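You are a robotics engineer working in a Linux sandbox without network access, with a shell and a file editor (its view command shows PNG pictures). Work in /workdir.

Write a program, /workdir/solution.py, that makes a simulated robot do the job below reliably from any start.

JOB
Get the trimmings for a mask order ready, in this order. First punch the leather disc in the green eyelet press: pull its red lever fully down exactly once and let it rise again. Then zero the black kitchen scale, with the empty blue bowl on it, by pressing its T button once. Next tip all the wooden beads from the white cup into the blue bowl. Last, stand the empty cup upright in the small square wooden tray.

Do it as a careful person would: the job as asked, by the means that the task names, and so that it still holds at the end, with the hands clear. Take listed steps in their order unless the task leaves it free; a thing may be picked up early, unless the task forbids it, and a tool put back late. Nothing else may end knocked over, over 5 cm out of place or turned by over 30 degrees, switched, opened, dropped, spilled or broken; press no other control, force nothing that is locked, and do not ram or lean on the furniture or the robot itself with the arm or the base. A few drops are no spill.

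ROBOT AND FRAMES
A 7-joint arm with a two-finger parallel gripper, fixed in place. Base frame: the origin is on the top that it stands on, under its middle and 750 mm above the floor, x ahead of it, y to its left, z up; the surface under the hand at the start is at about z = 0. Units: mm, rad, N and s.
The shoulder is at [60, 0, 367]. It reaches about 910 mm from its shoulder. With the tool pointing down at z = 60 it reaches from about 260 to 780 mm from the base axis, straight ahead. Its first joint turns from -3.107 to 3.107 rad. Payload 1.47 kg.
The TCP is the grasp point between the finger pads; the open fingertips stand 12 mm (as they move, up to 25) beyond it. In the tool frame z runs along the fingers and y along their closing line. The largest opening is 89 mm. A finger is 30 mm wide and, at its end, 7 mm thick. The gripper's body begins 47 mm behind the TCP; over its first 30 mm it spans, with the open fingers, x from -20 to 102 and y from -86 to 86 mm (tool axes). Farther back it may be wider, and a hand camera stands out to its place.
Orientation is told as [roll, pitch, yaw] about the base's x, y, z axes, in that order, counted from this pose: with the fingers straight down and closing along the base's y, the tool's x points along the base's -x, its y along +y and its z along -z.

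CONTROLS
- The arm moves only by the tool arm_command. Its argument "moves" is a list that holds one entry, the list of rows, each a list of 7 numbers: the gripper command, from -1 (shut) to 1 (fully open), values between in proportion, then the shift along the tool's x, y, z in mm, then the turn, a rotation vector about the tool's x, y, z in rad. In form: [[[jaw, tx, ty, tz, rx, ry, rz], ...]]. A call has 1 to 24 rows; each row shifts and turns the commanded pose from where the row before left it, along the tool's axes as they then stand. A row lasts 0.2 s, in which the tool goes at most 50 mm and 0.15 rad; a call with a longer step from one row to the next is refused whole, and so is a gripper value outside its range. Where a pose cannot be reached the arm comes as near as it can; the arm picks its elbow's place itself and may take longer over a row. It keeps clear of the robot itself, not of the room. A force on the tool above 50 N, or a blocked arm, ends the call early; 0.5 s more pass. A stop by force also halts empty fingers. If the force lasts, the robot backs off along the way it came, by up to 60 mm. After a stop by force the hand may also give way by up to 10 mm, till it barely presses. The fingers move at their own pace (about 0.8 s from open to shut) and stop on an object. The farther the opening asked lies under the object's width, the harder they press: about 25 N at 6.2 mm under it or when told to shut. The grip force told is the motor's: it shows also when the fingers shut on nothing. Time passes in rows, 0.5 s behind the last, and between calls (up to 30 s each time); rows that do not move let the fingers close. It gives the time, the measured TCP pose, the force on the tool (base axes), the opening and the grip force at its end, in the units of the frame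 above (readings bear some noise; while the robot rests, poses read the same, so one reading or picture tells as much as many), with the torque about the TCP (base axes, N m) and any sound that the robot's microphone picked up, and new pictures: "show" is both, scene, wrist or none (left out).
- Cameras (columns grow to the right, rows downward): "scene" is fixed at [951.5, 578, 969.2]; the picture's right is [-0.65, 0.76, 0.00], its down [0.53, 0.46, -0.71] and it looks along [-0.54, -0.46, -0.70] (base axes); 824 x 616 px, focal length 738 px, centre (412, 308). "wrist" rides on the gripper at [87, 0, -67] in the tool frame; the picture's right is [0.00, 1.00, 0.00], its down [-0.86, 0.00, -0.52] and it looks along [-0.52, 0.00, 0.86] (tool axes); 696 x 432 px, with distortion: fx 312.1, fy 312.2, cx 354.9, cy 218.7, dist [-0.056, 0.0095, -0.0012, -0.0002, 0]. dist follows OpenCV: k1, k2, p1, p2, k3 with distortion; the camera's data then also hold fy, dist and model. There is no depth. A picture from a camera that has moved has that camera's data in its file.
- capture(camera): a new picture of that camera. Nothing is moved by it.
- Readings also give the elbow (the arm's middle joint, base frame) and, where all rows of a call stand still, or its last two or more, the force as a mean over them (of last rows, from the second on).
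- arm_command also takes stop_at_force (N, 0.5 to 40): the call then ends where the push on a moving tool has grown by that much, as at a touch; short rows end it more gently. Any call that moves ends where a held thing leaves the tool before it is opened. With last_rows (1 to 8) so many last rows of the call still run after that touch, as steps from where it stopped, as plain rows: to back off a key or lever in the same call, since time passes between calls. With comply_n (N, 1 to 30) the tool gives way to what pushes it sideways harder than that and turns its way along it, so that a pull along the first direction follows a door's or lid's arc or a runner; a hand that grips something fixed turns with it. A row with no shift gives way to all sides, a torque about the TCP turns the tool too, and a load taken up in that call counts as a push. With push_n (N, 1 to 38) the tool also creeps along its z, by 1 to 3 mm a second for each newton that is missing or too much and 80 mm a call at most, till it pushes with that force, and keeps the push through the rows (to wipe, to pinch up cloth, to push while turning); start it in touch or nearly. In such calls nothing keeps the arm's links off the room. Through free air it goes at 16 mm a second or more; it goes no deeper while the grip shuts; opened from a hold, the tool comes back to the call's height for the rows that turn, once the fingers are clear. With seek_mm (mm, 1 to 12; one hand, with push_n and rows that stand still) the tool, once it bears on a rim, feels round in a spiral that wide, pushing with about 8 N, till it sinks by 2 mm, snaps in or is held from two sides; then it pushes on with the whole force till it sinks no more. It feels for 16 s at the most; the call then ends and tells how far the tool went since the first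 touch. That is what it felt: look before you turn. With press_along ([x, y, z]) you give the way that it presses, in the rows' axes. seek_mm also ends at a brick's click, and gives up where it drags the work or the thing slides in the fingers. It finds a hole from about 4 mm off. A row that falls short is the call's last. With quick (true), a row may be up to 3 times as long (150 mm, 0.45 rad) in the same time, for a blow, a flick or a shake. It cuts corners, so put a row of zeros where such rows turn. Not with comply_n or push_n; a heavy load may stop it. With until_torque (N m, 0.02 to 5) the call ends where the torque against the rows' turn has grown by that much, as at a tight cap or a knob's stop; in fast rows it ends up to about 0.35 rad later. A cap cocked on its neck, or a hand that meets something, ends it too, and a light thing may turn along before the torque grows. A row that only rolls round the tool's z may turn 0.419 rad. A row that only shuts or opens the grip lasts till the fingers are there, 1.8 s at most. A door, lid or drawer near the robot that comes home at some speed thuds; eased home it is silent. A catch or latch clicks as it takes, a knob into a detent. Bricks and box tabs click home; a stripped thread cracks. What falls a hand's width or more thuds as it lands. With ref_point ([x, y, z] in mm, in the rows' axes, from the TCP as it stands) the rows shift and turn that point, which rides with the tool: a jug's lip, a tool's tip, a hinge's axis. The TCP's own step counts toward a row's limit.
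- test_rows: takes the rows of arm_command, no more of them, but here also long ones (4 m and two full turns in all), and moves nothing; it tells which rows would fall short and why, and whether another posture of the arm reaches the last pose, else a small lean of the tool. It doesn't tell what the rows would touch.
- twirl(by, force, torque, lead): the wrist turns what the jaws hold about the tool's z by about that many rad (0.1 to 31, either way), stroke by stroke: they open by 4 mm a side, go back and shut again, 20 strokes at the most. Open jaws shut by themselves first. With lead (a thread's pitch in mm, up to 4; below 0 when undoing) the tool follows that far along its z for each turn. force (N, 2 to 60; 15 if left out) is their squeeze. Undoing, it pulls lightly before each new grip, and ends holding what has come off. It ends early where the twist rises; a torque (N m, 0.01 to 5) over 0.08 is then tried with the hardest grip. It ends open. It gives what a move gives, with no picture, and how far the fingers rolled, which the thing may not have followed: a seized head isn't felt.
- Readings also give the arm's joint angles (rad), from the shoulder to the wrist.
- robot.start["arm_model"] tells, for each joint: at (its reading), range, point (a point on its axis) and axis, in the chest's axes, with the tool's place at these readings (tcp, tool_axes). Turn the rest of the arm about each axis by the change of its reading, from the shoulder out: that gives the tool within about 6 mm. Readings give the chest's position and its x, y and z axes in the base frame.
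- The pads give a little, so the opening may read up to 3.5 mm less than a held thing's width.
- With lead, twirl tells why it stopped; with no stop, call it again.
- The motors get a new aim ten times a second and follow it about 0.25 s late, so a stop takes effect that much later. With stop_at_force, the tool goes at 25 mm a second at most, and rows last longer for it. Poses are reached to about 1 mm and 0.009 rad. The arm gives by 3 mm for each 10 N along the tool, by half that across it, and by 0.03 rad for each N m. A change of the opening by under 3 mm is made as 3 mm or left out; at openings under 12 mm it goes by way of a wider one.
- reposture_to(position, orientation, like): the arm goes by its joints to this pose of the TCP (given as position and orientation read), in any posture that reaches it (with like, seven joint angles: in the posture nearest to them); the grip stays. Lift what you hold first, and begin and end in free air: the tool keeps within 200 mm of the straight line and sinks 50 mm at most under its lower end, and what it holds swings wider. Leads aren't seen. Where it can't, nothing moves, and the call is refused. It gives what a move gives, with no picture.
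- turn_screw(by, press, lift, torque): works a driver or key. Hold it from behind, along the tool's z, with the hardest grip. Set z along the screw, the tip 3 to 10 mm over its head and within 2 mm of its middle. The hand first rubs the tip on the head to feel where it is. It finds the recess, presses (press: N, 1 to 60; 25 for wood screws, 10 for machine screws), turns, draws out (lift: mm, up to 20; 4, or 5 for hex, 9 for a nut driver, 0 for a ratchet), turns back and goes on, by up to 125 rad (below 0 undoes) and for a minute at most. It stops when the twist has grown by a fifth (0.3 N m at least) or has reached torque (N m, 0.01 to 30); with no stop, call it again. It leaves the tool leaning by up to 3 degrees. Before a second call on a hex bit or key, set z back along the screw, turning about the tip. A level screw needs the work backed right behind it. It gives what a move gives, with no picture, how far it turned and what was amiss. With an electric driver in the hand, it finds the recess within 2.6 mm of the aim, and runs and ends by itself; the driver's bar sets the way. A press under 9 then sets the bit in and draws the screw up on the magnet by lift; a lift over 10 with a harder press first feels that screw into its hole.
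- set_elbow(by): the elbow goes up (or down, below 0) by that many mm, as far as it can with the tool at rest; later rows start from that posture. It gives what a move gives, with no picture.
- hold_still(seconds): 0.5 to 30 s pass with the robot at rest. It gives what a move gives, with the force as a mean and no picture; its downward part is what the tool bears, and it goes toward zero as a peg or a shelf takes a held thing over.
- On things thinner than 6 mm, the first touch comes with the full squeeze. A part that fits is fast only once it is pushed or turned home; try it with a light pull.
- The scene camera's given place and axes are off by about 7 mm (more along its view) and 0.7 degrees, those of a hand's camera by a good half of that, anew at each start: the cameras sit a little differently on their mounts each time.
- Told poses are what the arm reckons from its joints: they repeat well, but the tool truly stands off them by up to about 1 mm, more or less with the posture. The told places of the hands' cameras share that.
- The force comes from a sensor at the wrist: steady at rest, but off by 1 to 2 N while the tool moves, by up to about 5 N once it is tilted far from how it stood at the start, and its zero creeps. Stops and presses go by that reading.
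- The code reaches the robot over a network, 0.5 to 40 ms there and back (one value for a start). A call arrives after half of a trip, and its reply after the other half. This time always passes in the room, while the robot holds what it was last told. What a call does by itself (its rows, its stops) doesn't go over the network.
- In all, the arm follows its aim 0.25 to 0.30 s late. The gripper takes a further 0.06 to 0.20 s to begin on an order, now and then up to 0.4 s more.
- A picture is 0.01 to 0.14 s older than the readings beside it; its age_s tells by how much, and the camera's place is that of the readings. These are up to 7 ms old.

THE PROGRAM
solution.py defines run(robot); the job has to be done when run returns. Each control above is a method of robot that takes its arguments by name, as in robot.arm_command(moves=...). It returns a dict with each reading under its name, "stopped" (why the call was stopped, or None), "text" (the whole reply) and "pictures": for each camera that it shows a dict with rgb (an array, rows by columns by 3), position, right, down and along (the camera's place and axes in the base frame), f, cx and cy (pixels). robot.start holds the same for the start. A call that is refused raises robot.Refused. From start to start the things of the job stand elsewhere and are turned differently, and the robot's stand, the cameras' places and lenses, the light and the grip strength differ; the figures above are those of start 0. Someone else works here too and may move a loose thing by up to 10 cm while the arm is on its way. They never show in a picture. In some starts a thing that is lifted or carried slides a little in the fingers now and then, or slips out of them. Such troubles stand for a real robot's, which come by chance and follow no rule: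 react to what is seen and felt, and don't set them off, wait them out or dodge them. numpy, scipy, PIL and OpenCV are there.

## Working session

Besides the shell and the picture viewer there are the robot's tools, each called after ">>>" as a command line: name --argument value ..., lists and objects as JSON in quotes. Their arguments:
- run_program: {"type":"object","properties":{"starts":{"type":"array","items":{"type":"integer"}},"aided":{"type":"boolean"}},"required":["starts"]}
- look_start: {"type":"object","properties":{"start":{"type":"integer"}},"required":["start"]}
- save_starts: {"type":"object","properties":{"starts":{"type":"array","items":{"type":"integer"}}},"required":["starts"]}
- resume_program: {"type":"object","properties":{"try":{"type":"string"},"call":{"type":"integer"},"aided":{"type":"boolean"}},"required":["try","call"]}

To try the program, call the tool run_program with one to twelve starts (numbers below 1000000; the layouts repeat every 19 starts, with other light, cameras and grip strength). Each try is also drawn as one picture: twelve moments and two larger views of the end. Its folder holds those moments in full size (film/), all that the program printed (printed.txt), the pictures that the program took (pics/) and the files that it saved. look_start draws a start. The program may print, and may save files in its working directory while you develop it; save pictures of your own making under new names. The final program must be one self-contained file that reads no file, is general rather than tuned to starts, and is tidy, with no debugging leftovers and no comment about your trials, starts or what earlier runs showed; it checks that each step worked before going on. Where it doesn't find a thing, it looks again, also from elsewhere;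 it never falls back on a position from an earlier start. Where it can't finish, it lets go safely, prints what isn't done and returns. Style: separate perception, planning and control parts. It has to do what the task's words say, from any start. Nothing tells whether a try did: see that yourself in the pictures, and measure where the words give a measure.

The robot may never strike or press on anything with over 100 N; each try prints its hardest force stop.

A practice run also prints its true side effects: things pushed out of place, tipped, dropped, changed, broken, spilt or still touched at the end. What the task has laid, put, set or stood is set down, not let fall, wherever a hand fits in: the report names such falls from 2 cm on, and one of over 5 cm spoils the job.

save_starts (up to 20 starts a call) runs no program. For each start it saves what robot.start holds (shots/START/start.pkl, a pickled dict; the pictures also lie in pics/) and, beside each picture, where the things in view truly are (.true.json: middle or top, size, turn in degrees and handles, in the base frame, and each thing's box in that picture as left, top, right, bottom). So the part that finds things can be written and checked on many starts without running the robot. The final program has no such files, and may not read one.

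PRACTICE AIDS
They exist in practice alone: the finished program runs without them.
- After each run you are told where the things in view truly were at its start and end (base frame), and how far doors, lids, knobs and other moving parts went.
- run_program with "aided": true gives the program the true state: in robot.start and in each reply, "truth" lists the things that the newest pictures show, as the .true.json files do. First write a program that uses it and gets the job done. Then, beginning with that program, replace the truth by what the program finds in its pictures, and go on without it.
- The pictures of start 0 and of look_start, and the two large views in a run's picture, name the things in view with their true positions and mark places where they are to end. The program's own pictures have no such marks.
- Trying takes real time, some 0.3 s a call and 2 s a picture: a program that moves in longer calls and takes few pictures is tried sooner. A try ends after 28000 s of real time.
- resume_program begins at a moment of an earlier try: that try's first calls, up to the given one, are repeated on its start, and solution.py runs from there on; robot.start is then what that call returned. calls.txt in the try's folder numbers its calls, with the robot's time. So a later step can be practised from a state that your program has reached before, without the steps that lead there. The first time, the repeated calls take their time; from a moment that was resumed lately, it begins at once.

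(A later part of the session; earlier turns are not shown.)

View /workdir/pics/m.png

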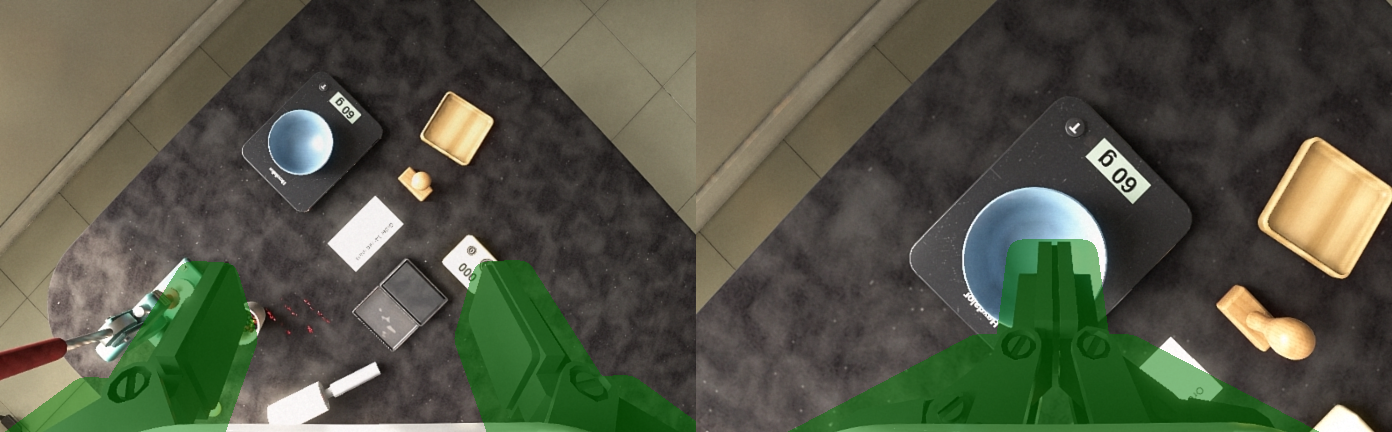

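```bash
cd /workdir; ls -la . parts dev; cat parts/0_head.py; cat parts/1_see.py
```

```text
.:
total 44
drwxr-xr-x  8 agent agent 4096 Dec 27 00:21 .
drwxr-xr-x 22 root  root  4096 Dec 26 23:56 ..
drwxr-xr-x  2 agent agent 4096 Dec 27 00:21 dev
drwxr-xr-x  2 agent agent 4096 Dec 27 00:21 parts
drwxr-xr-x  2 agent agent 4096 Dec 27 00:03 pics
drwxr-xr-x  7 agent agent 4096 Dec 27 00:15 runs
drwxr-xr-x 22 agent agent 4096 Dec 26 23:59 shots
-rw-r--r--  1 agent agent 5036 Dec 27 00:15 solution.py
drwxr-xr-x  3 agent agent 4096 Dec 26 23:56 start0
-rw-r--r--  1 agent agent  856 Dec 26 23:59 summ.py

dev:
total 68
drwxr-xr-x 2 agent agent 4096 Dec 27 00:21 .
drwxr-xr-x 8 agent agent 4096 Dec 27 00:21 ..
-rw-r--r-- 1 agent agent 2526 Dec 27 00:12 base.py
-rw-r--r-- 1 agent agent 3710 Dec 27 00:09 cal.py
-rw-r--r-- 1 agent agent 1578 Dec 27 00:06 cam.py
-rw-r--r-- 1 agent agent  910 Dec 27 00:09 emu.py
-rw-r--r-- 1 agent agent 1460 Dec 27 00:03 ex1.py
-rw-r--r-- 1 agent agent 2215 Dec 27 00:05 ex2.py
-rw-r--r-- 1 agent agent 1244 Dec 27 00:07 ex3.py
-rw-r--r-- 1 agent agent 2524 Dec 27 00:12 ex4.py
-rw-r--r-- 1 agent agent 1077 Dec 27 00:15 ex5.py
-rw-r--r-- 1 agent agent 2357 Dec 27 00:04 kin.py
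-rw-r--r-- 1 agent agent 1143 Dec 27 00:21 lib.py
-rwxr-xr-x 1 agent agent  140 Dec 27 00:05 mk.sh
-rw-r--r-- 1 agent agent  781 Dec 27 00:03 mont.py
-rw-r--r-- 1 agent agent 1346 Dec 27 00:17 ov.py
-rw-r--r-- 1 agent agent 1219 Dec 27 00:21 t1.py

parts:
total 32
drwxr-xr-x 2 agent agent  4096 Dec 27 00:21 .
drwxr-xr-x 8 agent agent  4096 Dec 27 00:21 ..
-rw-r--r-- 1 agent agent  4417 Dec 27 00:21 0_head.py
-rw-r--r-- 1 agent agent 15158 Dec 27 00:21 1_see.py
"""Get the trimmings for a mask order ready.

Pull the eyelet press's lever, zero the scale, tip the beads into the bowl and stand
the cup in the tray. Lengths are in mm, angles in rad; a pose is (position, axes).
"""
import math
from collections import namedtuple
from itertools import product

import cv2
import numpy as np
from scipy.optimize import least_squares
from scipy.spatial import cKDTree
from scipy.spatial.transform import Rotation

# ======================================================================================
# Geometry, and the sizes of things
# ======================================================================================

DEG = math.pi / 180
UP = np.array([0.0, 0.0, 1.0])
TOOL_AT_ZERO = np.diag([-1.0, 1.0, -1.0])
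SHOULDER = np.array([60.0, 0.0, 367.0])
FULL_OPENING = 89.0
SHUT_FINGERTIP = np.array([-15.5, 0.0, 25.0])   # its lowest edge when the tool leans

# The press: origin under the lever's pivot, x the way the lever is pulled.
PIVOT_HEIGHT = 165.0
LEVER_UP, LEVER_DOWN = 15 * DEG, 80 * DEG       # from the vertical
HANDLE_SPAN, HANDLE_RADIUS = (120.0, 220.0), 12.5

# The scale: origin in the middle of its display, x away from the bowl.
SCALE_HEIGHT = 18.0
BUTTON = np.array([0.0, 55.5, 21.0])

BOWL_RADIUS, BOWL_RIM = 55.0, 64.0
CUP_RADIUS, CUP_FOOT_RADIUS, CUP_HEIGHT = 33.0, 24.5, 60.0
TRAY_SIDE, TRAY_FLOOR, TRAY_RIM = 105.0, 4.0, 12.0


class Setback(Exception):
    """A step did not go as it should."""


def turned(vector):
    return Rotation.from_rotvec(vector).as_matrix()


def turn_between(axes, other):
    """Rotation vector from one set of axes to another, told in the first."""
    return Rotation.from_matrix(axes.T @ other).as_rotvec()


def heading(azimuth):
    return np.array([math.cos(azimuth), math.sin(azimuth), 0.0])


def bearing(point):
    """Azimuth of a point as seen from the shoulder."""
    return math.atan2(point[1] - SHOULDER[1], point[0] - SHOULDER[0])


def wrapped(angle):
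    return (angle + math.pi) % (2 * math.pi) - math.pi


def apart(a, b):
    """Level distance of two points."""
    return math.hypot(a[0] - b[0], a[1] - b[1])


def at_height(point, z):
    return np.array([point[0], point[1], z], float)


def lean(azimuth, tilt):
    """Tool axes with the fingers `tilt` off straight down toward `azimuth`, camera on top."""
    return turned(UP * azimuth) @ turned([0, -tilt, 0]) @ np.diag([1.0, -1.0, -1.0])


def shifted(pose, by):
    return pose[0] + by, pose[1]


def placed(points, place):
    """Points of a thing in the base frame; place is (x, y, yaw)."""
    c, s = math.cos(place[2]), math.sin(place[2])
    return np.asarray(points) @ np.array([[c, s, 0], [-s, c, 0], [0, 0, 1]]) + at_height(place, 0)


def subdivide(poses, shift, turn):
    """Positions and axes along straight moves through the poses, in steps no longer than given."""
    points, axes = [np.array([poses[0][0]])], [np.array([poses[0][1]])]
    for (p0, r0), (p1, r1) in zip(poses, poses[1:]):
        vector = turn_between(r0, r1)
        count = max(1, math.ceil(max(np.linalg.norm(p1 - p0) / shift, np.linalg.norm(vector) / turn)))
        share = np.arange(1, count + 1)[:, None] / count
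        points.append(p0 + share * (p1 - p0))
        axes.append(r0 @ turned(share * vector))
    return np.concatenate(points), np.concatenate(axes)


def ring(radius, z, count=40):
    angles = np.arange(count) * 2 * math.pi / count
    return np.column_stack([radius * np.cos(angles), radius * np.sin(angles), np.full(count, z)])


def slab(length, width, z, corner, middle=0.0):
    """Outline of a rectangle with rounded corners, counter-clockwise."""
    arcs = []
    for k, (sx, sy) in enumerate([(1, 1), (-1, 1), (-1, -1), (1, -1)]):
        centre = np.array([middle + sx * (length / 2 - corner), sy * (width / 2 - corner), z])
        arcs += [centre + corner * heading((k + part) * math.pi / 2) for part in (0, 1 / 3, 2 / 3, 1)]
    return np.array(arcs)


def block(xs, ys, zs, step=None):
    """Corners of a box or, with a step, points that fill it."""
    spans = [np.linspace(a, b, math.ceil((b - a) / step) + 1 if step else 2) for a, b in (xs, ys, zs)]
    return np.stack(np.meshgrid(*spans), -1).reshape(-1, 3)


def on_lever(points, angle=LEVER_UP):
    """Points told along the lever (z from the pivot outward) in the press's frame."""
    return np.asarray(points) @ turned([0, angle, 0]).T + UP * PIVOT_HEIGHT


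# ======================================================================================
# Perception
# ======================================================================================

WORK_AREA = ((100.0, 1020.0), (-600.0, 600.0))

# A part is a convex body, and the mix of red, green and blue in which it stands out.
Part = namedtuple("Part", "vertices mix")
# A kind of thing: its top outline, the turn after which that repeats (0 if round), its parts,
# and the range of (mix - grey) / grey in which the colour of its first part lies.
Kind = namedtuple("Kind", "name top period parts tint")
Sighting = namedtuple("Sighting", "place support")

GREY, RED, TEAL, BLUE, WOOD = (1 / 3, 1 / 3, 1 / 3), (2, -0.75, -0.75), (-1, 2, 0), (-1, 0, 2), (2, 0, -1)
PLATE_TOP, TRAY_TOP = slab(165, 95, 13, 5, middle=-15), slab(TRAY_SIDE, TRAY_SIDE, TRAY_RIM, 11)
DISPLAY_TOP = slab(24, 61, SCALE_HEIGHT, 0.5)
HANDLE = Part(on_lever(np.vstack([ring(HANDLE_RADIUS, z, 16) for z in HANDLE_SPAN])), RED)
CUP_BODY = np.vstack([ring(CUP_RADIUS, CUP_HEIGHT), ring(CUP_FOOT_RADIUS, 0)])
BOWL_BODY = np.vstack([ring(BOWL_RADIUS, BOWL_RIM), ring(46, 42), ring(24, SCALE_HEIGHT)])

PRESS = Kind("press", PLATE_TOP, 2 * math.pi,
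             [Part(np.vstack([PLATE_TOP, PLATE_TOP * [1, 1, 0.2]]), TEAL), HANDLE], (0.03, 9))
BOWL = Kind("bowl", ring(BOWL_RADIUS, BOWL_RIM), 0, [Part(BOWL_BODY, BLUE)], (0.03, 9))
CUP = Kind("cup", ring(CUP_RADIUS, CUP_HEIGHT), 0, [Part(CUP_BODY, GREY)], (-1, 1))
TRAY = Kind("tray", TRAY_TOP, math.pi / 2,
            [Part(np.vstack([TRAY_TOP, slab(97, 97, 0, 9)]), WOOD)], (0.12, 9))
DISPLAY = Kind("scale's display", DISPLAY_TOP, math.pi, [Part(DISPLAY_TOP, GREY)], (-1, 1))


def hand_bodies(opening):
    """Convex bodies, in the tool frame, of what the hand's camera sees of the hand."""
    bodies = [block((-25, 25), (-55, 55), (-60, -47))]
    inner, tip = opening / 2, 25 - 13 * (opening / FULL_OPENING) ** 2
    for side in (1, -1):
        knuckle = block((-15, 15), (inner, inner + 20), (tip - 55, tip - 40))
        bodies.append(block((-16, 16), (inner, inner + 11), (tip - 45, tip)) * [1, side, 1])
        bodies.append(np.vstack([knuckle, block((-12, 12), (25, 86), (-65, -58))]) * [1, side, 1])
    return bodies


class View:
    """One picture of the hand's camera, with the pose that the tool had."""

    def __init__(self, picture, tool, opening):
        self.rgb = np.asarray(picture["rgb"], np.float32)
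        self.tool, self.opening = tool, opening
        left, _, right = np.linalg.svd(np.array([picture[k] for k in ("right", "down", "along")], float))
        self.told = np.array(picture["position"], float), left @ right
        self.origin, self.axes = self.told
        self.focal = np.array([picture["f"], picture.get("fy", picture["f"])], float)
        self.centre = np.array([picture["cx"], picture["cy"]], float)
        self.distortion = np.array(picture.get("dist", np.zeros(5)), float)
        self.channels = {}
        self.clear = np.ones(self.rgb.shape[:2], np.uint8)
        for body in hand_bodies(opening):
            self.hide(body @ tool[1].T + tool[0], 14)

    def correct(self, mount):
        """Apply the mount's error: a shift in mm and a turn in mrad, in the camera's axes."""
        self.origin = self.told[0] + mount[:3] @ self.told[1]
        self.axes = turned(mount[3:] * 1e-3) @ self.told[1]

    def project(self, points):
        local = (np.asarray(points, float) - self.origin) @ self.axes.T
        depth = np.maximum(local[..., 2], 1e-3)
        x, y = np.clip(local[..., 0] / depth, -2, 2), np.clip(local[..., 1] / depth, -2, 2)
        k1, k2, p1, p2, k3 = self.distortion
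        r2 = x * x + y * y
        gain = 1 + r2 * (k1 + r2 * (k2 + r2 * k3))
        bent = [x * gain + 2 * p1 * x * y + p2 * (r2 + 2 * x * x), y * gain + p1 * (r2 + 2 * y * y) + 2 * p2 * x * y]
        return np.stack(bent, -1) * self.focal + self.centre

    def on_level(self, pixels, z):
        """Where the rays through the pixels meet the height z."""
        bent = ((pixels - self.centre) / self.focal).reshape(-1, 1, 2)
        flat = cv2.undistortPoints(bent, np.eye(3), self.distortion).reshape(-1, 2)
        rays = np.column_stack([flat, np.ones(len(flat))]) @ self.axes
        return self.origin + rays * ((z - self.origin[2]) / rays[:, 2:])

    def cover(self, body, margin):
        """Mask of the pixels that a convex body covers."""
        mask = np.zeros(self.clear.shape, np.uint8)
        hull = cv2.convexHull(np.round(self.project(body)).astype(np.int32))
        cv2.fillConvexPoly(mask, hull, 1)
        cv2.polylines(mask, [hull], True, 1, 2 * margin + 1)
        return mask

    def hide(self, body, margin):
        self.clear[self.cover(body, margin) > 0] = 0

    def channel(self, mix):
        if mix not in self.channels:
            mixed = np.maximum(self.rgb @ np.array(mix, np.float32), 0)
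            self.channels[mix] = cv2.GaussianBlur(mixed, (0, 0), 0.6)
        return self.channels[mix]

    @staticmethod
    def sample(image, pixels, how=cv2.INTER_LINEAR):
        grid = np.atleast_2d(pixels[..., 0]).astype(np.float32), np.atleast_2d(pixels[..., 1]).astype(np.float32)
        return cv2.remap(image, *grid, how).reshape(pixels.shape[:-1] + image.shape[2:])

    def shows(self, pixels):
        inside = np.all((pixels > 2) & (pixels < np.array(self.clear.shape[::-1]) - 3), -1)
        return inside & (self.sample(self.clear, pixels, cv2.INTER_NEAREST) > 0)

    def from_above(self, mix, grid):
        """The picture laid on a grid of points, and where it shows them."""
        pixels = self.project(grid)
        return self.sample(self.channel(mix), pixels), self.shows(pixels)


def level_grid(area, z, step):
    xs, ys = np.meshgrid(np.arange(*area[0], step), np.arange(*area[1], step))
    return np.stack([xs, ys, np.full(xs.shape, float(z))], -1)


def around(point, radius):
    return (point[0] - radius, point[0] + radius), (point[1] - radius, point[1] + radius)


def contrast(inside, outside):
    return (inside - outside) / (inside + outside + 20)


# ---- The camera's mount, from the table's pattern as several views show it ----

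def table_pattern(view, grid):
    """Band-passed top view of the table, and where nothing else is in it."""
    light, shown = view.from_above(GREY, grid)
    light = np.log(light + 8)
    pattern = cv2.GaussianBlur(light, (0, 0), 1) - cv2.GaussianBlur(light, (0, 0), 7)
    steep = np.linalg.norm(grid[..., :2] - view.origin[:2], axis=-1) < 1.3 * view.origin[2]
    return pattern, shown & steep & (np.abs(pattern) < 0.45)


def pattern_shifts(first, second, reach, half=18):
    """Rows of (column, row, column shift, row shift) for patches found in both patterns."""
    usable = cv2.erode((first[1] & second[1]).astype(np.uint8), np.ones((2 * half + 1,) * 2, np.uint8))
    wide, found = half + reach, []
    for row, col in product(*(range(wide, size - wide, 20) for size in usable.shape)):
        if not usable[row, col]:
            continue
        match = cv2.matchTemplate(second[0][row - wide:row + wide + 1, col - wide:col + wide + 1],
                                  first[0][row - half:row + half + 1, col - half:col + half + 1],
                                  cv2.TM_CCOEFF_NORMED)
        _, peak, _, (x, y) = cv2.minMaxLoc(match)
        if peak < 0.7 or not (0 < x < 2 * reach and 0 < y < 2 * reach):
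            continue
        before, after = match[[y, y - 1], [x - 1, x]], match[[y, y + 1], [x + 1, x]]
        sharpness = 2 * peak - before - after
        if sharpness.min() > 0.01:
            found.append([col, row, *(np.array([x, y]) - reach + (after - before) / (2 * sharpness))])
    return np.array(found).reshape(-1, 4)


def fit_mount(views, mount, reaches):
    """The mount error with which the views agree best on the table."""
    step = 1.5
    grid = level_grid(WORK_AREA, 0, step)
    for reach in reaches:
        for view in views:
            view.correct(mount)
        patterns, pairs = [table_pattern(view, grid) for view in views], []
        for i, j in product(range(len(views)), repeat=2):
            shifts = pattern_shifts(patterns[i], patterns[j], reach) if i < j else ()
            if len(shifts):
                here = grid[shifts[:, 1].astype(int), shifts[:, 0].astype(int)]
                there = here + np.pad(shifts[:, 2:] * step, ((0, 0), (0, 1)))
                pairs.append((views[i], views[i].project(here), views[j], views[j].project(there)))

        def misfit(error):
            for view in views:
                view.correct(error)
            gaps = [(a.on_level(u, 0) - b.on_level(v, 0))[:, :2].ravel() for a, u, b, v in pairs]
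            return np.concatenate(gaps + [error / [3, 3, 3, 5, 5, 5]])

        for scale in (3.0, 0.8):
            mount = least_squares(misfit, mount, loss="cauchy", f_scale=scale).x
    for view in views:
        view.correct(mount)
    return mount


# ---- Finding things by their outlines ----

def along_outline(corners, count):
    """Even samples of a convex polygon: the corners beside each, its share between them, its normal."""
    edges = np.roll(corners, -1, 0) - corners
    lengths = np.linalg.norm(edges, axis=1) + 1e-9
    ends = np.cumsum(lengths)
    way = (np.arange(count) + 0.5) / count * ends[-1]
    k = np.searchsorted(ends, way)
    normals = edges[k][:, ::-1] * [1, -1] / lengths[k, None]
    normals *= np.sign(np.sum(normals * (corners[k] - corners.mean(0)), 1))[:, None]
    return k, (k + 1) % len(corners), (1 - (ends[k] - way) / lengths[k])[:, None], normals


def outline_votes(view, kind, area, step, keep):
    """The places at which most of the kind's top outline is brighter inside than outside."""
    grid = level_grid(area, kind.top[0, 2], step)
    light, shown = view.from_above(kind.parts[0].mix, grid)
    a, b, share, normals = along_outline(kind.top[:, :2], 32)
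    points = kind.top[a, :2] * (1 - share) + kind.top[b, :2] * share
    pad = math.ceil(np.linalg.norm(points, axis=1).max() / step) + 4
    padded = np.pad(np.where(shown, light, np.nan), pad, constant_values=np.nan)
    rows, cols = light.shape
    best, best_yaw = np.zeros(light.shape), np.zeros(light.shape)
    for yaw in np.arange(0, kind.period or 1e-3, 6 * DEG):
        axes = turned(UP * yaw)[:2, :2]
        votes = np.zeros(light.shape, np.float32)
        for point, normal in zip(points @ axes.T / step + pad, normals @ axes.T):
            (x0, y0), (x1, y1) = np.round([point - 1.4 * normal, point + 1.6 * normal]).astype(int)
            edge = contrast(padded[y0:y0 + rows, x0:x0 + cols], padded[y1:y1 + rows, x1:x1 + cols])
            votes += np.where(np.isnan(edge), 0.06, np.clip(edge, 0, 0.3))
        best_yaw[votes > best] = yaw
        best = np.maximum(best, votes)
    places = []
    for _ in range(keep):
        row, col = np.unravel_index(best.argmax(), best.shape)
        if best[row, col] < 0.3 * 0.3 * len(points):
            break
        places.append(np.array([*grid[row, col, :2], best_yaw[row, col]]))
        cv2.circle(best, (int(col), int(row)), int(20 / step), 0, -1)
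    return places


def seek_edges(view, part, to_base, reach):
    """Silhouette points of a part that the view shows, with the edges found within reach of them."""
    pixels = view.project(to_base(part.vertices))
    hull = cv2.convexHull(pixels.astype(np.float32), returnPoints=False)[:, 0]
    a, b, share, normals = along_outline(pixels[hull], 60)
    points = part.vertices[hull[a]] * (1 - share) + part.vertices[hull[b]] * share
    expected = view.project(to_base(points))
    offsets = np.arange(-reach - 1.5, reach + 1.6, 0.25)
    lines = expected[:, None] + offsets[:, None] * normals[:, None]
    shown = view.shows(lines[:, [0, len(offsets) // 2, -1]]).all(1)
    light = view.sample(view.channel(part.mix), lines)
    inside, outside, offsets = light[:, :-12], light[:, 12:], offsets[6:-6]
    pick = ((inside - outside) / np.sqrt(inside + outside + 20) * (1 - 0.3 * (offsets / reach) ** 2)).argmax(1)
    strong = contrast(inside, outside)[np.arange(len(pick)), pick] > 0.08
    good = shown & strong & (np.abs(offsets[pick]) < reach)
    return points[good], (expected + offsets[pick, None] * normals)[good], normals[good], shown.sum()


def fit_parts(views, parts, mover, values, reaches=(9, 5, 3)):
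    """Fit the values from which mover(points, values) puts the parts into the base frame.

    Also gives, for each part, the share of its outline that edges bear out.
    """
    start = np.array(values, float)
    for reach in reaches:
        found = [(k, view, *seek_edges(view, part, lambda p: mover(p, values), reach))
                 for view, (k, part) in product(views, enumerate(parts))]

        def gaps(trial):
            return [np.sum((view.project(mover(points, trial)) - edges) * normals, 1)
                    for _, view, points, edges, normals, _ in found]

        values = least_squares(lambda trial: np.concatenate(gaps(trial) + [(trial - start) * 0.01]),
                               values, loss="cauchy", x_scale="jac", max_nfev=12).x
    borne, shown = np.zeros(len(parts)), np.zeros(len(parts))
    for (k, view, *_, count), gap in zip(found, gaps(values)):
        size = np.ptp(view.project(mover(parts[k].vertices, values)), axis=0).min()
        borne[k] += np.sum(np.abs(gap) < 1.2 + 0.006 * size)
        shown[k] += count
    return values, borne / np.maximum(shown, 36)


def tint(views, kind, place):
    """How much the colour just inside the kind's top outline leans toward its mix."""
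    middle = kind.top.mean(0)
    points = placed(np.vstack([middle + (kind.top - middle) * share for share in (0.7, 0.85)]), place)
    values = []
    for view in views:
        pixels = view.project(points)
        colours = view.sample(view.rgb, pixels)[view.shows(pixels)]
        values += list(colours @ kind.parts[0].mix / (colours.mean(1) + 1) - 1)
    return np.percentile(values, 65) if values else -9


def examine(views, kind, place):
    """Fit a kind of thing near a place; the support is 0 if it has the wrong colour."""
    place, support = fit_parts(views, kind.parts, placed, place)
    fitting = kind.tint[0] < tint(views, kind, place) < kind.tint[1]
    return Sighting(place, support.min() * fitting)


def search(views, kind, area=WORK_AREA, step=3.0, least=0.6):
    """The place (x, y, yaw) of the best match for a kind of thing, or None."""
    tried, best = [], Sighting(None, least)
    for view in views:
        for place in outline_votes(view, kind, area, step, keep=4):
            turns = (0, math.pi) if kind is PRESS else (0,)
            for turn in turns:
                middle = kind.top.mean(0)
                guess = np.array([*(placed(middle, place) - placed(middle, [0, 0, place[2] + turn]))[:2],
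                                  place[2] + turn])
                if any(apart(guess, other) < 5 and abs(wrapped(guess[2] - other[2])) < 0.1 for other in tried):
                    continue
                tried.append(guess)
                best = max(best, examine(views, kind, guess), key=lambda sighting: sighting.support)
    return best.place
```

```bash
cd /workdir; cat dev/lib.py dev/t1.py dev/base.py dev/kin.py dev/cam.py dev/mk.sh; cat dev/ex5.py
```

```text
import sys,glob,pickle,json,time,os
sys.path.insert(0,'/workdir/dev')
src=''.join(open(f).read() for f in sorted(glob.glob('/workdir/parts/*.py')))
exec(compile(src,'parts','exec'))
from mont import mont
np.set_printoptions(precision=2,suppress=True,linewidth=170)
def rpy2R(o): return Rotation.from_euler('xyz',o).as_matrix()@TOOL_AT_ZERO
def start_of(s): return pickle.load(open(f'/workdir/shots/{s%19}/start.pkl','rb'))
def truth_of(s):
    T={t['name']:t for t in json.load(open(f'/workdir/shots/{s%19}/pics/000_scene.true.json'))['things']}
    l=T['press lever'];yaw=math.atan2(l['axis'][1],l['axis'][0])-math.pi/2
    b=np.array(T['kitchen scale tare button']['centre']);d=b-placed(BUTTON,[0,0,yaw])
    return {'press':np.r_[l['pivot'][:2],yaw],'bowl':np.r_[T['sorting bowl']['centre'][:2],0],'cup':np.r_[T['bead cup']['centre'][:2],0],
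      'tray':np.r_[T['wooden tray']['top'][:2],T['wooden tray']['yaw']*DEG],"scale's display":np.r_[d[:2],yaw]}
def err(kind,place,T):
    if place is None:return None
    e=place-T[kind.name];e[2]=((e[2]+kind.period/2)%kind.period-kind.period/2)/DEG if kind.period else 0
    return np.round(e,1)
from lib import *
S=pickle.load(open('../runs/002_start0/shots.pkl','rb'));W=[View(s['pic'],(s['p'],s['R']),s['width']) for s in S if s['cam']=='wrist']
st=start_of(0);v0=View(st['pictures']['wrist'],(np.array(st['position']),rpy2R(st['orientation'])),89)
t=time.time();m=fit_mount([v0,W[0],W[3],W[4],W[7],W[8]],np.zeros(6),(16,5));print(m,time.time()-t)
for w in W:w.correct(m)
T=truth_of(0)
for i in(0,3,4,5,7,8,9):
    for k in(PRESS,BOWL,CUP,TRAY,DISPLAY):
        t=time.time();p=search([W[i]],k) if k is not DISPLAY else search([W[i]],k,around(T['bowl'],160),1.5)
        if p is not None:print(i,k.name,err(k,p,T),round(examine([W[i]],k,p).support,2),round(tint([W[i]],k,p),2),round(time.time()-t,2))
mont([(w.rgb*(0.5+0.5*w.clear[...,None])+np.array([0,60,0])*(1-w.clear[...,None])).clip(0,255).astype(np.uint8) for w in (W[0],W[5])],2,'../pics/m.png')
for s in range(19):
    st=start_of(s);v=View(st['pictures']['wrist'],(np.array(st['position']),rpy2R(st['orientation'])),89);T=truth_of(s);o=[]
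    for k in(PRESS,BOWL,CUP,TRAY):
        p=search([v],k);o.append((k.name,None) if p is None else (k.name,str(err(k,p,T)),round(float(examine([v],k,p).support),2),round(float(tint([v],k,p)),2)))
    print(s,*o)
import math, pickle, time
import numpy as np, cv2
from scipy.spatial.transform import Rotation as Rot
R0=np.diag([-1.,1,-1])
def Rz(a): return Rot.from_rotvec([0,0,a]).as_matrix()
def Ry(a): return Rot.from_rotvec([0,a,0]).as_matrix()
def Rx(a): return Rot.from_rotvec([a,0,0]).as_matrix()
def rpy2R(o): return Rot.from_euler('xyz',o).as_matrix()@R0
def R2rpy(R): return Rot.from_matrix(R@R0).as_euler('xyz')
def lean(az,th):
    "fingers point along azimuth az, th off the vertical, camera on the upper side"
    z=np.array([math.sin(th),0,-math.cos(th)]);x=np.array([math.cos(th),0,math.sin(th)])
    return Rz(az)@np.column_stack([x,np.cross(z,x),z])
CAM=np.array([87.,0,-67])
class Arm:
    def __init__(s,robot):
        s.r=robot;s.last=robot.start;s.jaw=1.;s.shots=[];s.cmd=(s.p,s.R)
    @property
    def p(s): return np.array(s.last['position'])
    @property
    def R(s): return rpy2R(s.last['orientation'])
    def rows(s,poses,jaw,step=40,turn=.12):
        p,R=s.cmd;out=[]
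        for p1,R1 in poses:
            rv=Rot.from_matrix(R.T@R1).as_rotvec();d=np.asarray(p1)-p
            n=max(1,math.ceil(np.linalg.norm(d)/step),math.ceil(np.linalg.norm(rv)/turn))
            dR=Rot.from_rotvec(rv/n).as_matrix()
            for i in range(n):
                out.append([jaw,*(R.T@d/n),*(rv/n)]);R=R@dR
            p=np.asarray(p1)
        return [[float(v) for v in r] for r in out]
    def go(s,poses,jaw=None,step=40,turn=.12,quiet=False,still=0,**k):
        if jaw is not None:s.jaw=jaw
        rows=s.rows(poses,s.jaw,step,turn)+[[s.jaw,0,0,0,0,0,0]]*still;s.cmd=poses[-1]
        for i in range(0,len(rows),24):
            s.last=s.r.arm_command(moves=[rows[i:i+24]],**k)
            if s.last['stopped']: print('STOP',s.last['stopped']);s.cmd=(s.p,s.R);break
        p1,R1=poses[-1]
        if not quiet:print('go err',np.round(s.p-p1,1),round(np.linalg.norm(Rot.from_matrix(s.R.T@R1).as_rotvec()),3),'q',s.last['joint angles'],'F',s.last['ft_force'],'w',s.last['width'],'t',s.last['time_s'])
        return s.last
    def grip(s,jaw):
        s.jaw=jaw;s.last=s.r.arm_command(moves=[[[jaw,0,0,0,0,0,0]]]);return s.last
    def shot(s,cam='wrist',tag=''):
        r=s.r.capture(camera=cam)
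        d=dict(pic=r['pictures'][cam],cam=cam,tag=tag,p=s.p,R=s.R,width=s.last['width'],q=s.last['joint angles'],truth=r.get('truth'))
        s.shots.append(d);return r
    def dump(s): pickle.dump(s.shots,open('shots.pkl','wb'))
def thing(truth,name):
    return next((t for t in truth if t['name']==name),None)
import sys;sys.path.insert(0,'/workdir/dev')
from base import *
class Kin:
    def __init__(s,start):
        m=start['arm_model'];s.at=np.array(m['at']);s.rng=np.array(m['range'])
        C=np.array(start['chest axes']).T;o=np.array(start['chest position'])
        s.pt=np.array(m['point'])@C.T+o;s.ax=np.array(m['axis'])@C.T;s.ax/=np.linalg.norm(s.ax,axis=1)[:,None]
        s.tcp=C@np.array(m['tcp'])+o;s.Rt=C@np.array(m['tool_axes']).T
        s.K=np.array([[[0,-a[2],a[1]],[a[2],0,-a[0]],[-a[1],a[0],0]] for a in s.ax]);s.K2=s.K@s.K
    def fk(s,q):
        R=np.eye(3);t=np.zeros(3);P=np.empty((7,3));A=np.empty((7,3));d=np.asarray(q)-s.at;fr=[]
        for i in range(7):
            P[i]=R@s.pt[i]+t;A[i]=R@s.ax[i]
            Ri=np.eye(3)+math.sin(d[i])*s.K[i]+(1-math.cos(d[i]))*s.K2[i]
            R=R@Ri;t=P[i]-R@s.pt[i];fr.append((R,t))
        return R@s.tcp+t,R@s.Rt,P,A
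    def ik(s,p,Rt,q0,pref=None,n=60,k=.1):
        q=np.array(q0,float)
        for it in range(n):
            x,R,P,A=s.fk(q)
            e=np.r_[(p-x)/300,Rot.from_matrix(Rt@R.T).as_rotvec()]
            J=np.vstack([np.cross(A,x-P).T/300,A.T])
            Ji=J.T@np.linalg.inv(J@J.T+1e-4*np.eye(6))
            dq=Ji@e
            if pref is not None: dq+=(np.eye(7)-Ji@J)@(pref-q)*k*(it<n-8)
            dq*=min(1,.3/max(1e-9,abs(dq).max()))
            q=np.clip(q+dq,s.rng[:,0],s.rng[:,1])
        x,R,P,A=s.fk(q)
        return q,np.linalg.norm(p-x),np.linalg.norm(Rot.from_matrix(Rt@R.T).as_rotvec())
if __name__=='__main__':
    np.set_printoptions(precision=3,suppress=True,linewidth=150)
    st=pickle.load(open('/workdir/shots/0/start.pkl','rb'));K=Kin(st)
    for s in pickle.load(open('/workdir/runs/002_start0/shots.pkl','rb'))[::2]:
        x,R,P,A=K.fk(s['q']);print(x-s['p'],Rot.from_matrix(R.T@s['R']).as_rotvec())
    x,R,P,A=K.fk(np.zeros(7));print(x,R,P,A,sep='\n')
    print(K.ik(np.array([500,0,480.]),lean(0,math.radians(31)),[0,-.3,0,1.2,0,1.,0]))
    for i in range(0,19,3):
        st=pickle.load(open(f'/workdir/shots/{i}/start.pkl','rb'));print(Kin(st).fk(np.zeros(7))[0], st['pictures']['wrist']['f'],st['pictures']['wrist']['cx'],st['pictures']['wrist']['cy'],st['pictures']['wrist']['dist'], rpy2R(st['orientation']).T@(st['pictures']['wrist']['position']-st['position']), rpy2R(st['orientation']).T@(st['pictures']['wrist']['along']))
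import sys;sys.path.insert(0,'/workdir/dev')
from base import *
class Cam:
    def __init__(s,pic):
        s.o=np.array(pic['position'],float);M=np.array([pic['right'],pic['down'],pic['along']],float)
        u,_,v=np.linalg.svd(M);s.M=u@v
        s.K=np.array([[pic['f'],0,pic['cx']],[0,pic.get('fy',pic['f']),pic['cy']],[0,0,1]]);s.d=np.array(pic.get('dist',np.zeros(5)),float);s.rgb=pic['rgb']
    def proj(s,P):
        c=(np.asarray(P,float).reshape(-1,3)-s.o)@s.M.T
        return cv2.projectPoints(c,np.zeros(3),np.zeros(3),s.K,s.d)[0].reshape(-1,2)
    def ray(s,uv):
        n=cv2.undistortPoints(np.asarray(uv,float).reshape(-1,1,2),s.K,s.d).reshape(-1,2)
        return np.c_[n,np.ones(len(n))]@s.M
    def onz(s,uv,z):
        r=s.ray(uv);return s.o+r*((z-s.o[2])/r[:,2])[:,None]
    def plane(s,o,ex,ey,xr,yr,res,grid=None):
        xs=np.arange(xr[0],xr[1],res);ys=np.arange(yr[0],yr[1],res);X,Y=np.meshgrid(xs,ys)
        uv=s.proj(np.asarray(o)+X.reshape(-1,1)*ex+Y.reshape(-1,1)*ey).reshape(len(ys),len(xs),2).astype(np.float32)
        im=cv2.remap(s.rgb,uv[...,0],uv[...,1],cv2.INTER_CUBIC)
        if grid:
            for x in range(int(math.ceil(xr[0]/grid))*grid,int(xr[1]),grid):
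                c=int((x-xr[0])/res);im[::3,c]=(0,255,0);cv2.putText(im,str(x),(c+2,12),0,.4,(255,0,255),1)
            for y in range(int(math.ceil(yr[0]/grid))*grid,int(yr[1]),grid):
                c=int((y-yr[0])/res);im[c,::3]=(0,255,0);cv2.putText(im,str(y),(2,c-2),0,.4,(255,0,255),1)
        return im
def load(run): return pickle.load(open(run+'/shots.pkl','rb'))
#!/bin/bash
cd /workdir; (cat dev/base.py; sed -n '/^class Kin/,/^if __name__/p' dev/kin.py | grep -v '^if __name__'; cat $1) > solution.py
def run(robot):
    np.set_printoptions(precision=2,suppress=True,linewidth=150)
    a=Arm(robot);a.jaw=-1;D=math.radians;th=D(48)
    b=np.array([659,90,0.])
    def tool(lip,beta,al):
        C=Rz(D(beta))@Ry(D(al));return lip+C@np.array([-36.,0,-20]),C@lean(0,th)
    def pour(al,beta):
        z=np.interp(al,[0,30,45,60,75,90,105,120],[138,122,109,95,81,75,76,84])
        s=np.interp(al,[0,60,90,120],[-10,-14,-18,-14])
        return tool(b+[s*math.cos(D(beta)),s*math.sin(D(beta)),z],beta,al)
    a.go([(a.p+[30,-40,20],a.R)],step=25)
    a.go([pour(0,50)],step=25)
    a.go([pour(al,50+al) for al in range(5,51,5)]);a.shot('wrist')
    for lo,hi in((50,66),(66,76),(76,86),(86,96),(96,106),(106,112)):
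        r=a.go([pour(al,100) for al in np.arange(lo+1,hi+.1,1.)]);print(hi,r.get('sound'),thing(r['truth'],'bead cup'));a.shot('wrist')
    a.shot('scene')
    a.go([pour(al,100) for al in range(105,49,-5)]+[pour(al,50+al) for al in range(45,-1,-5)])
    a.go([tool(np.array([600,60,230.]),10,0)]);a.shot('wrist');a.shot('scene');print(a.last['truth'])
    a.dump()
```

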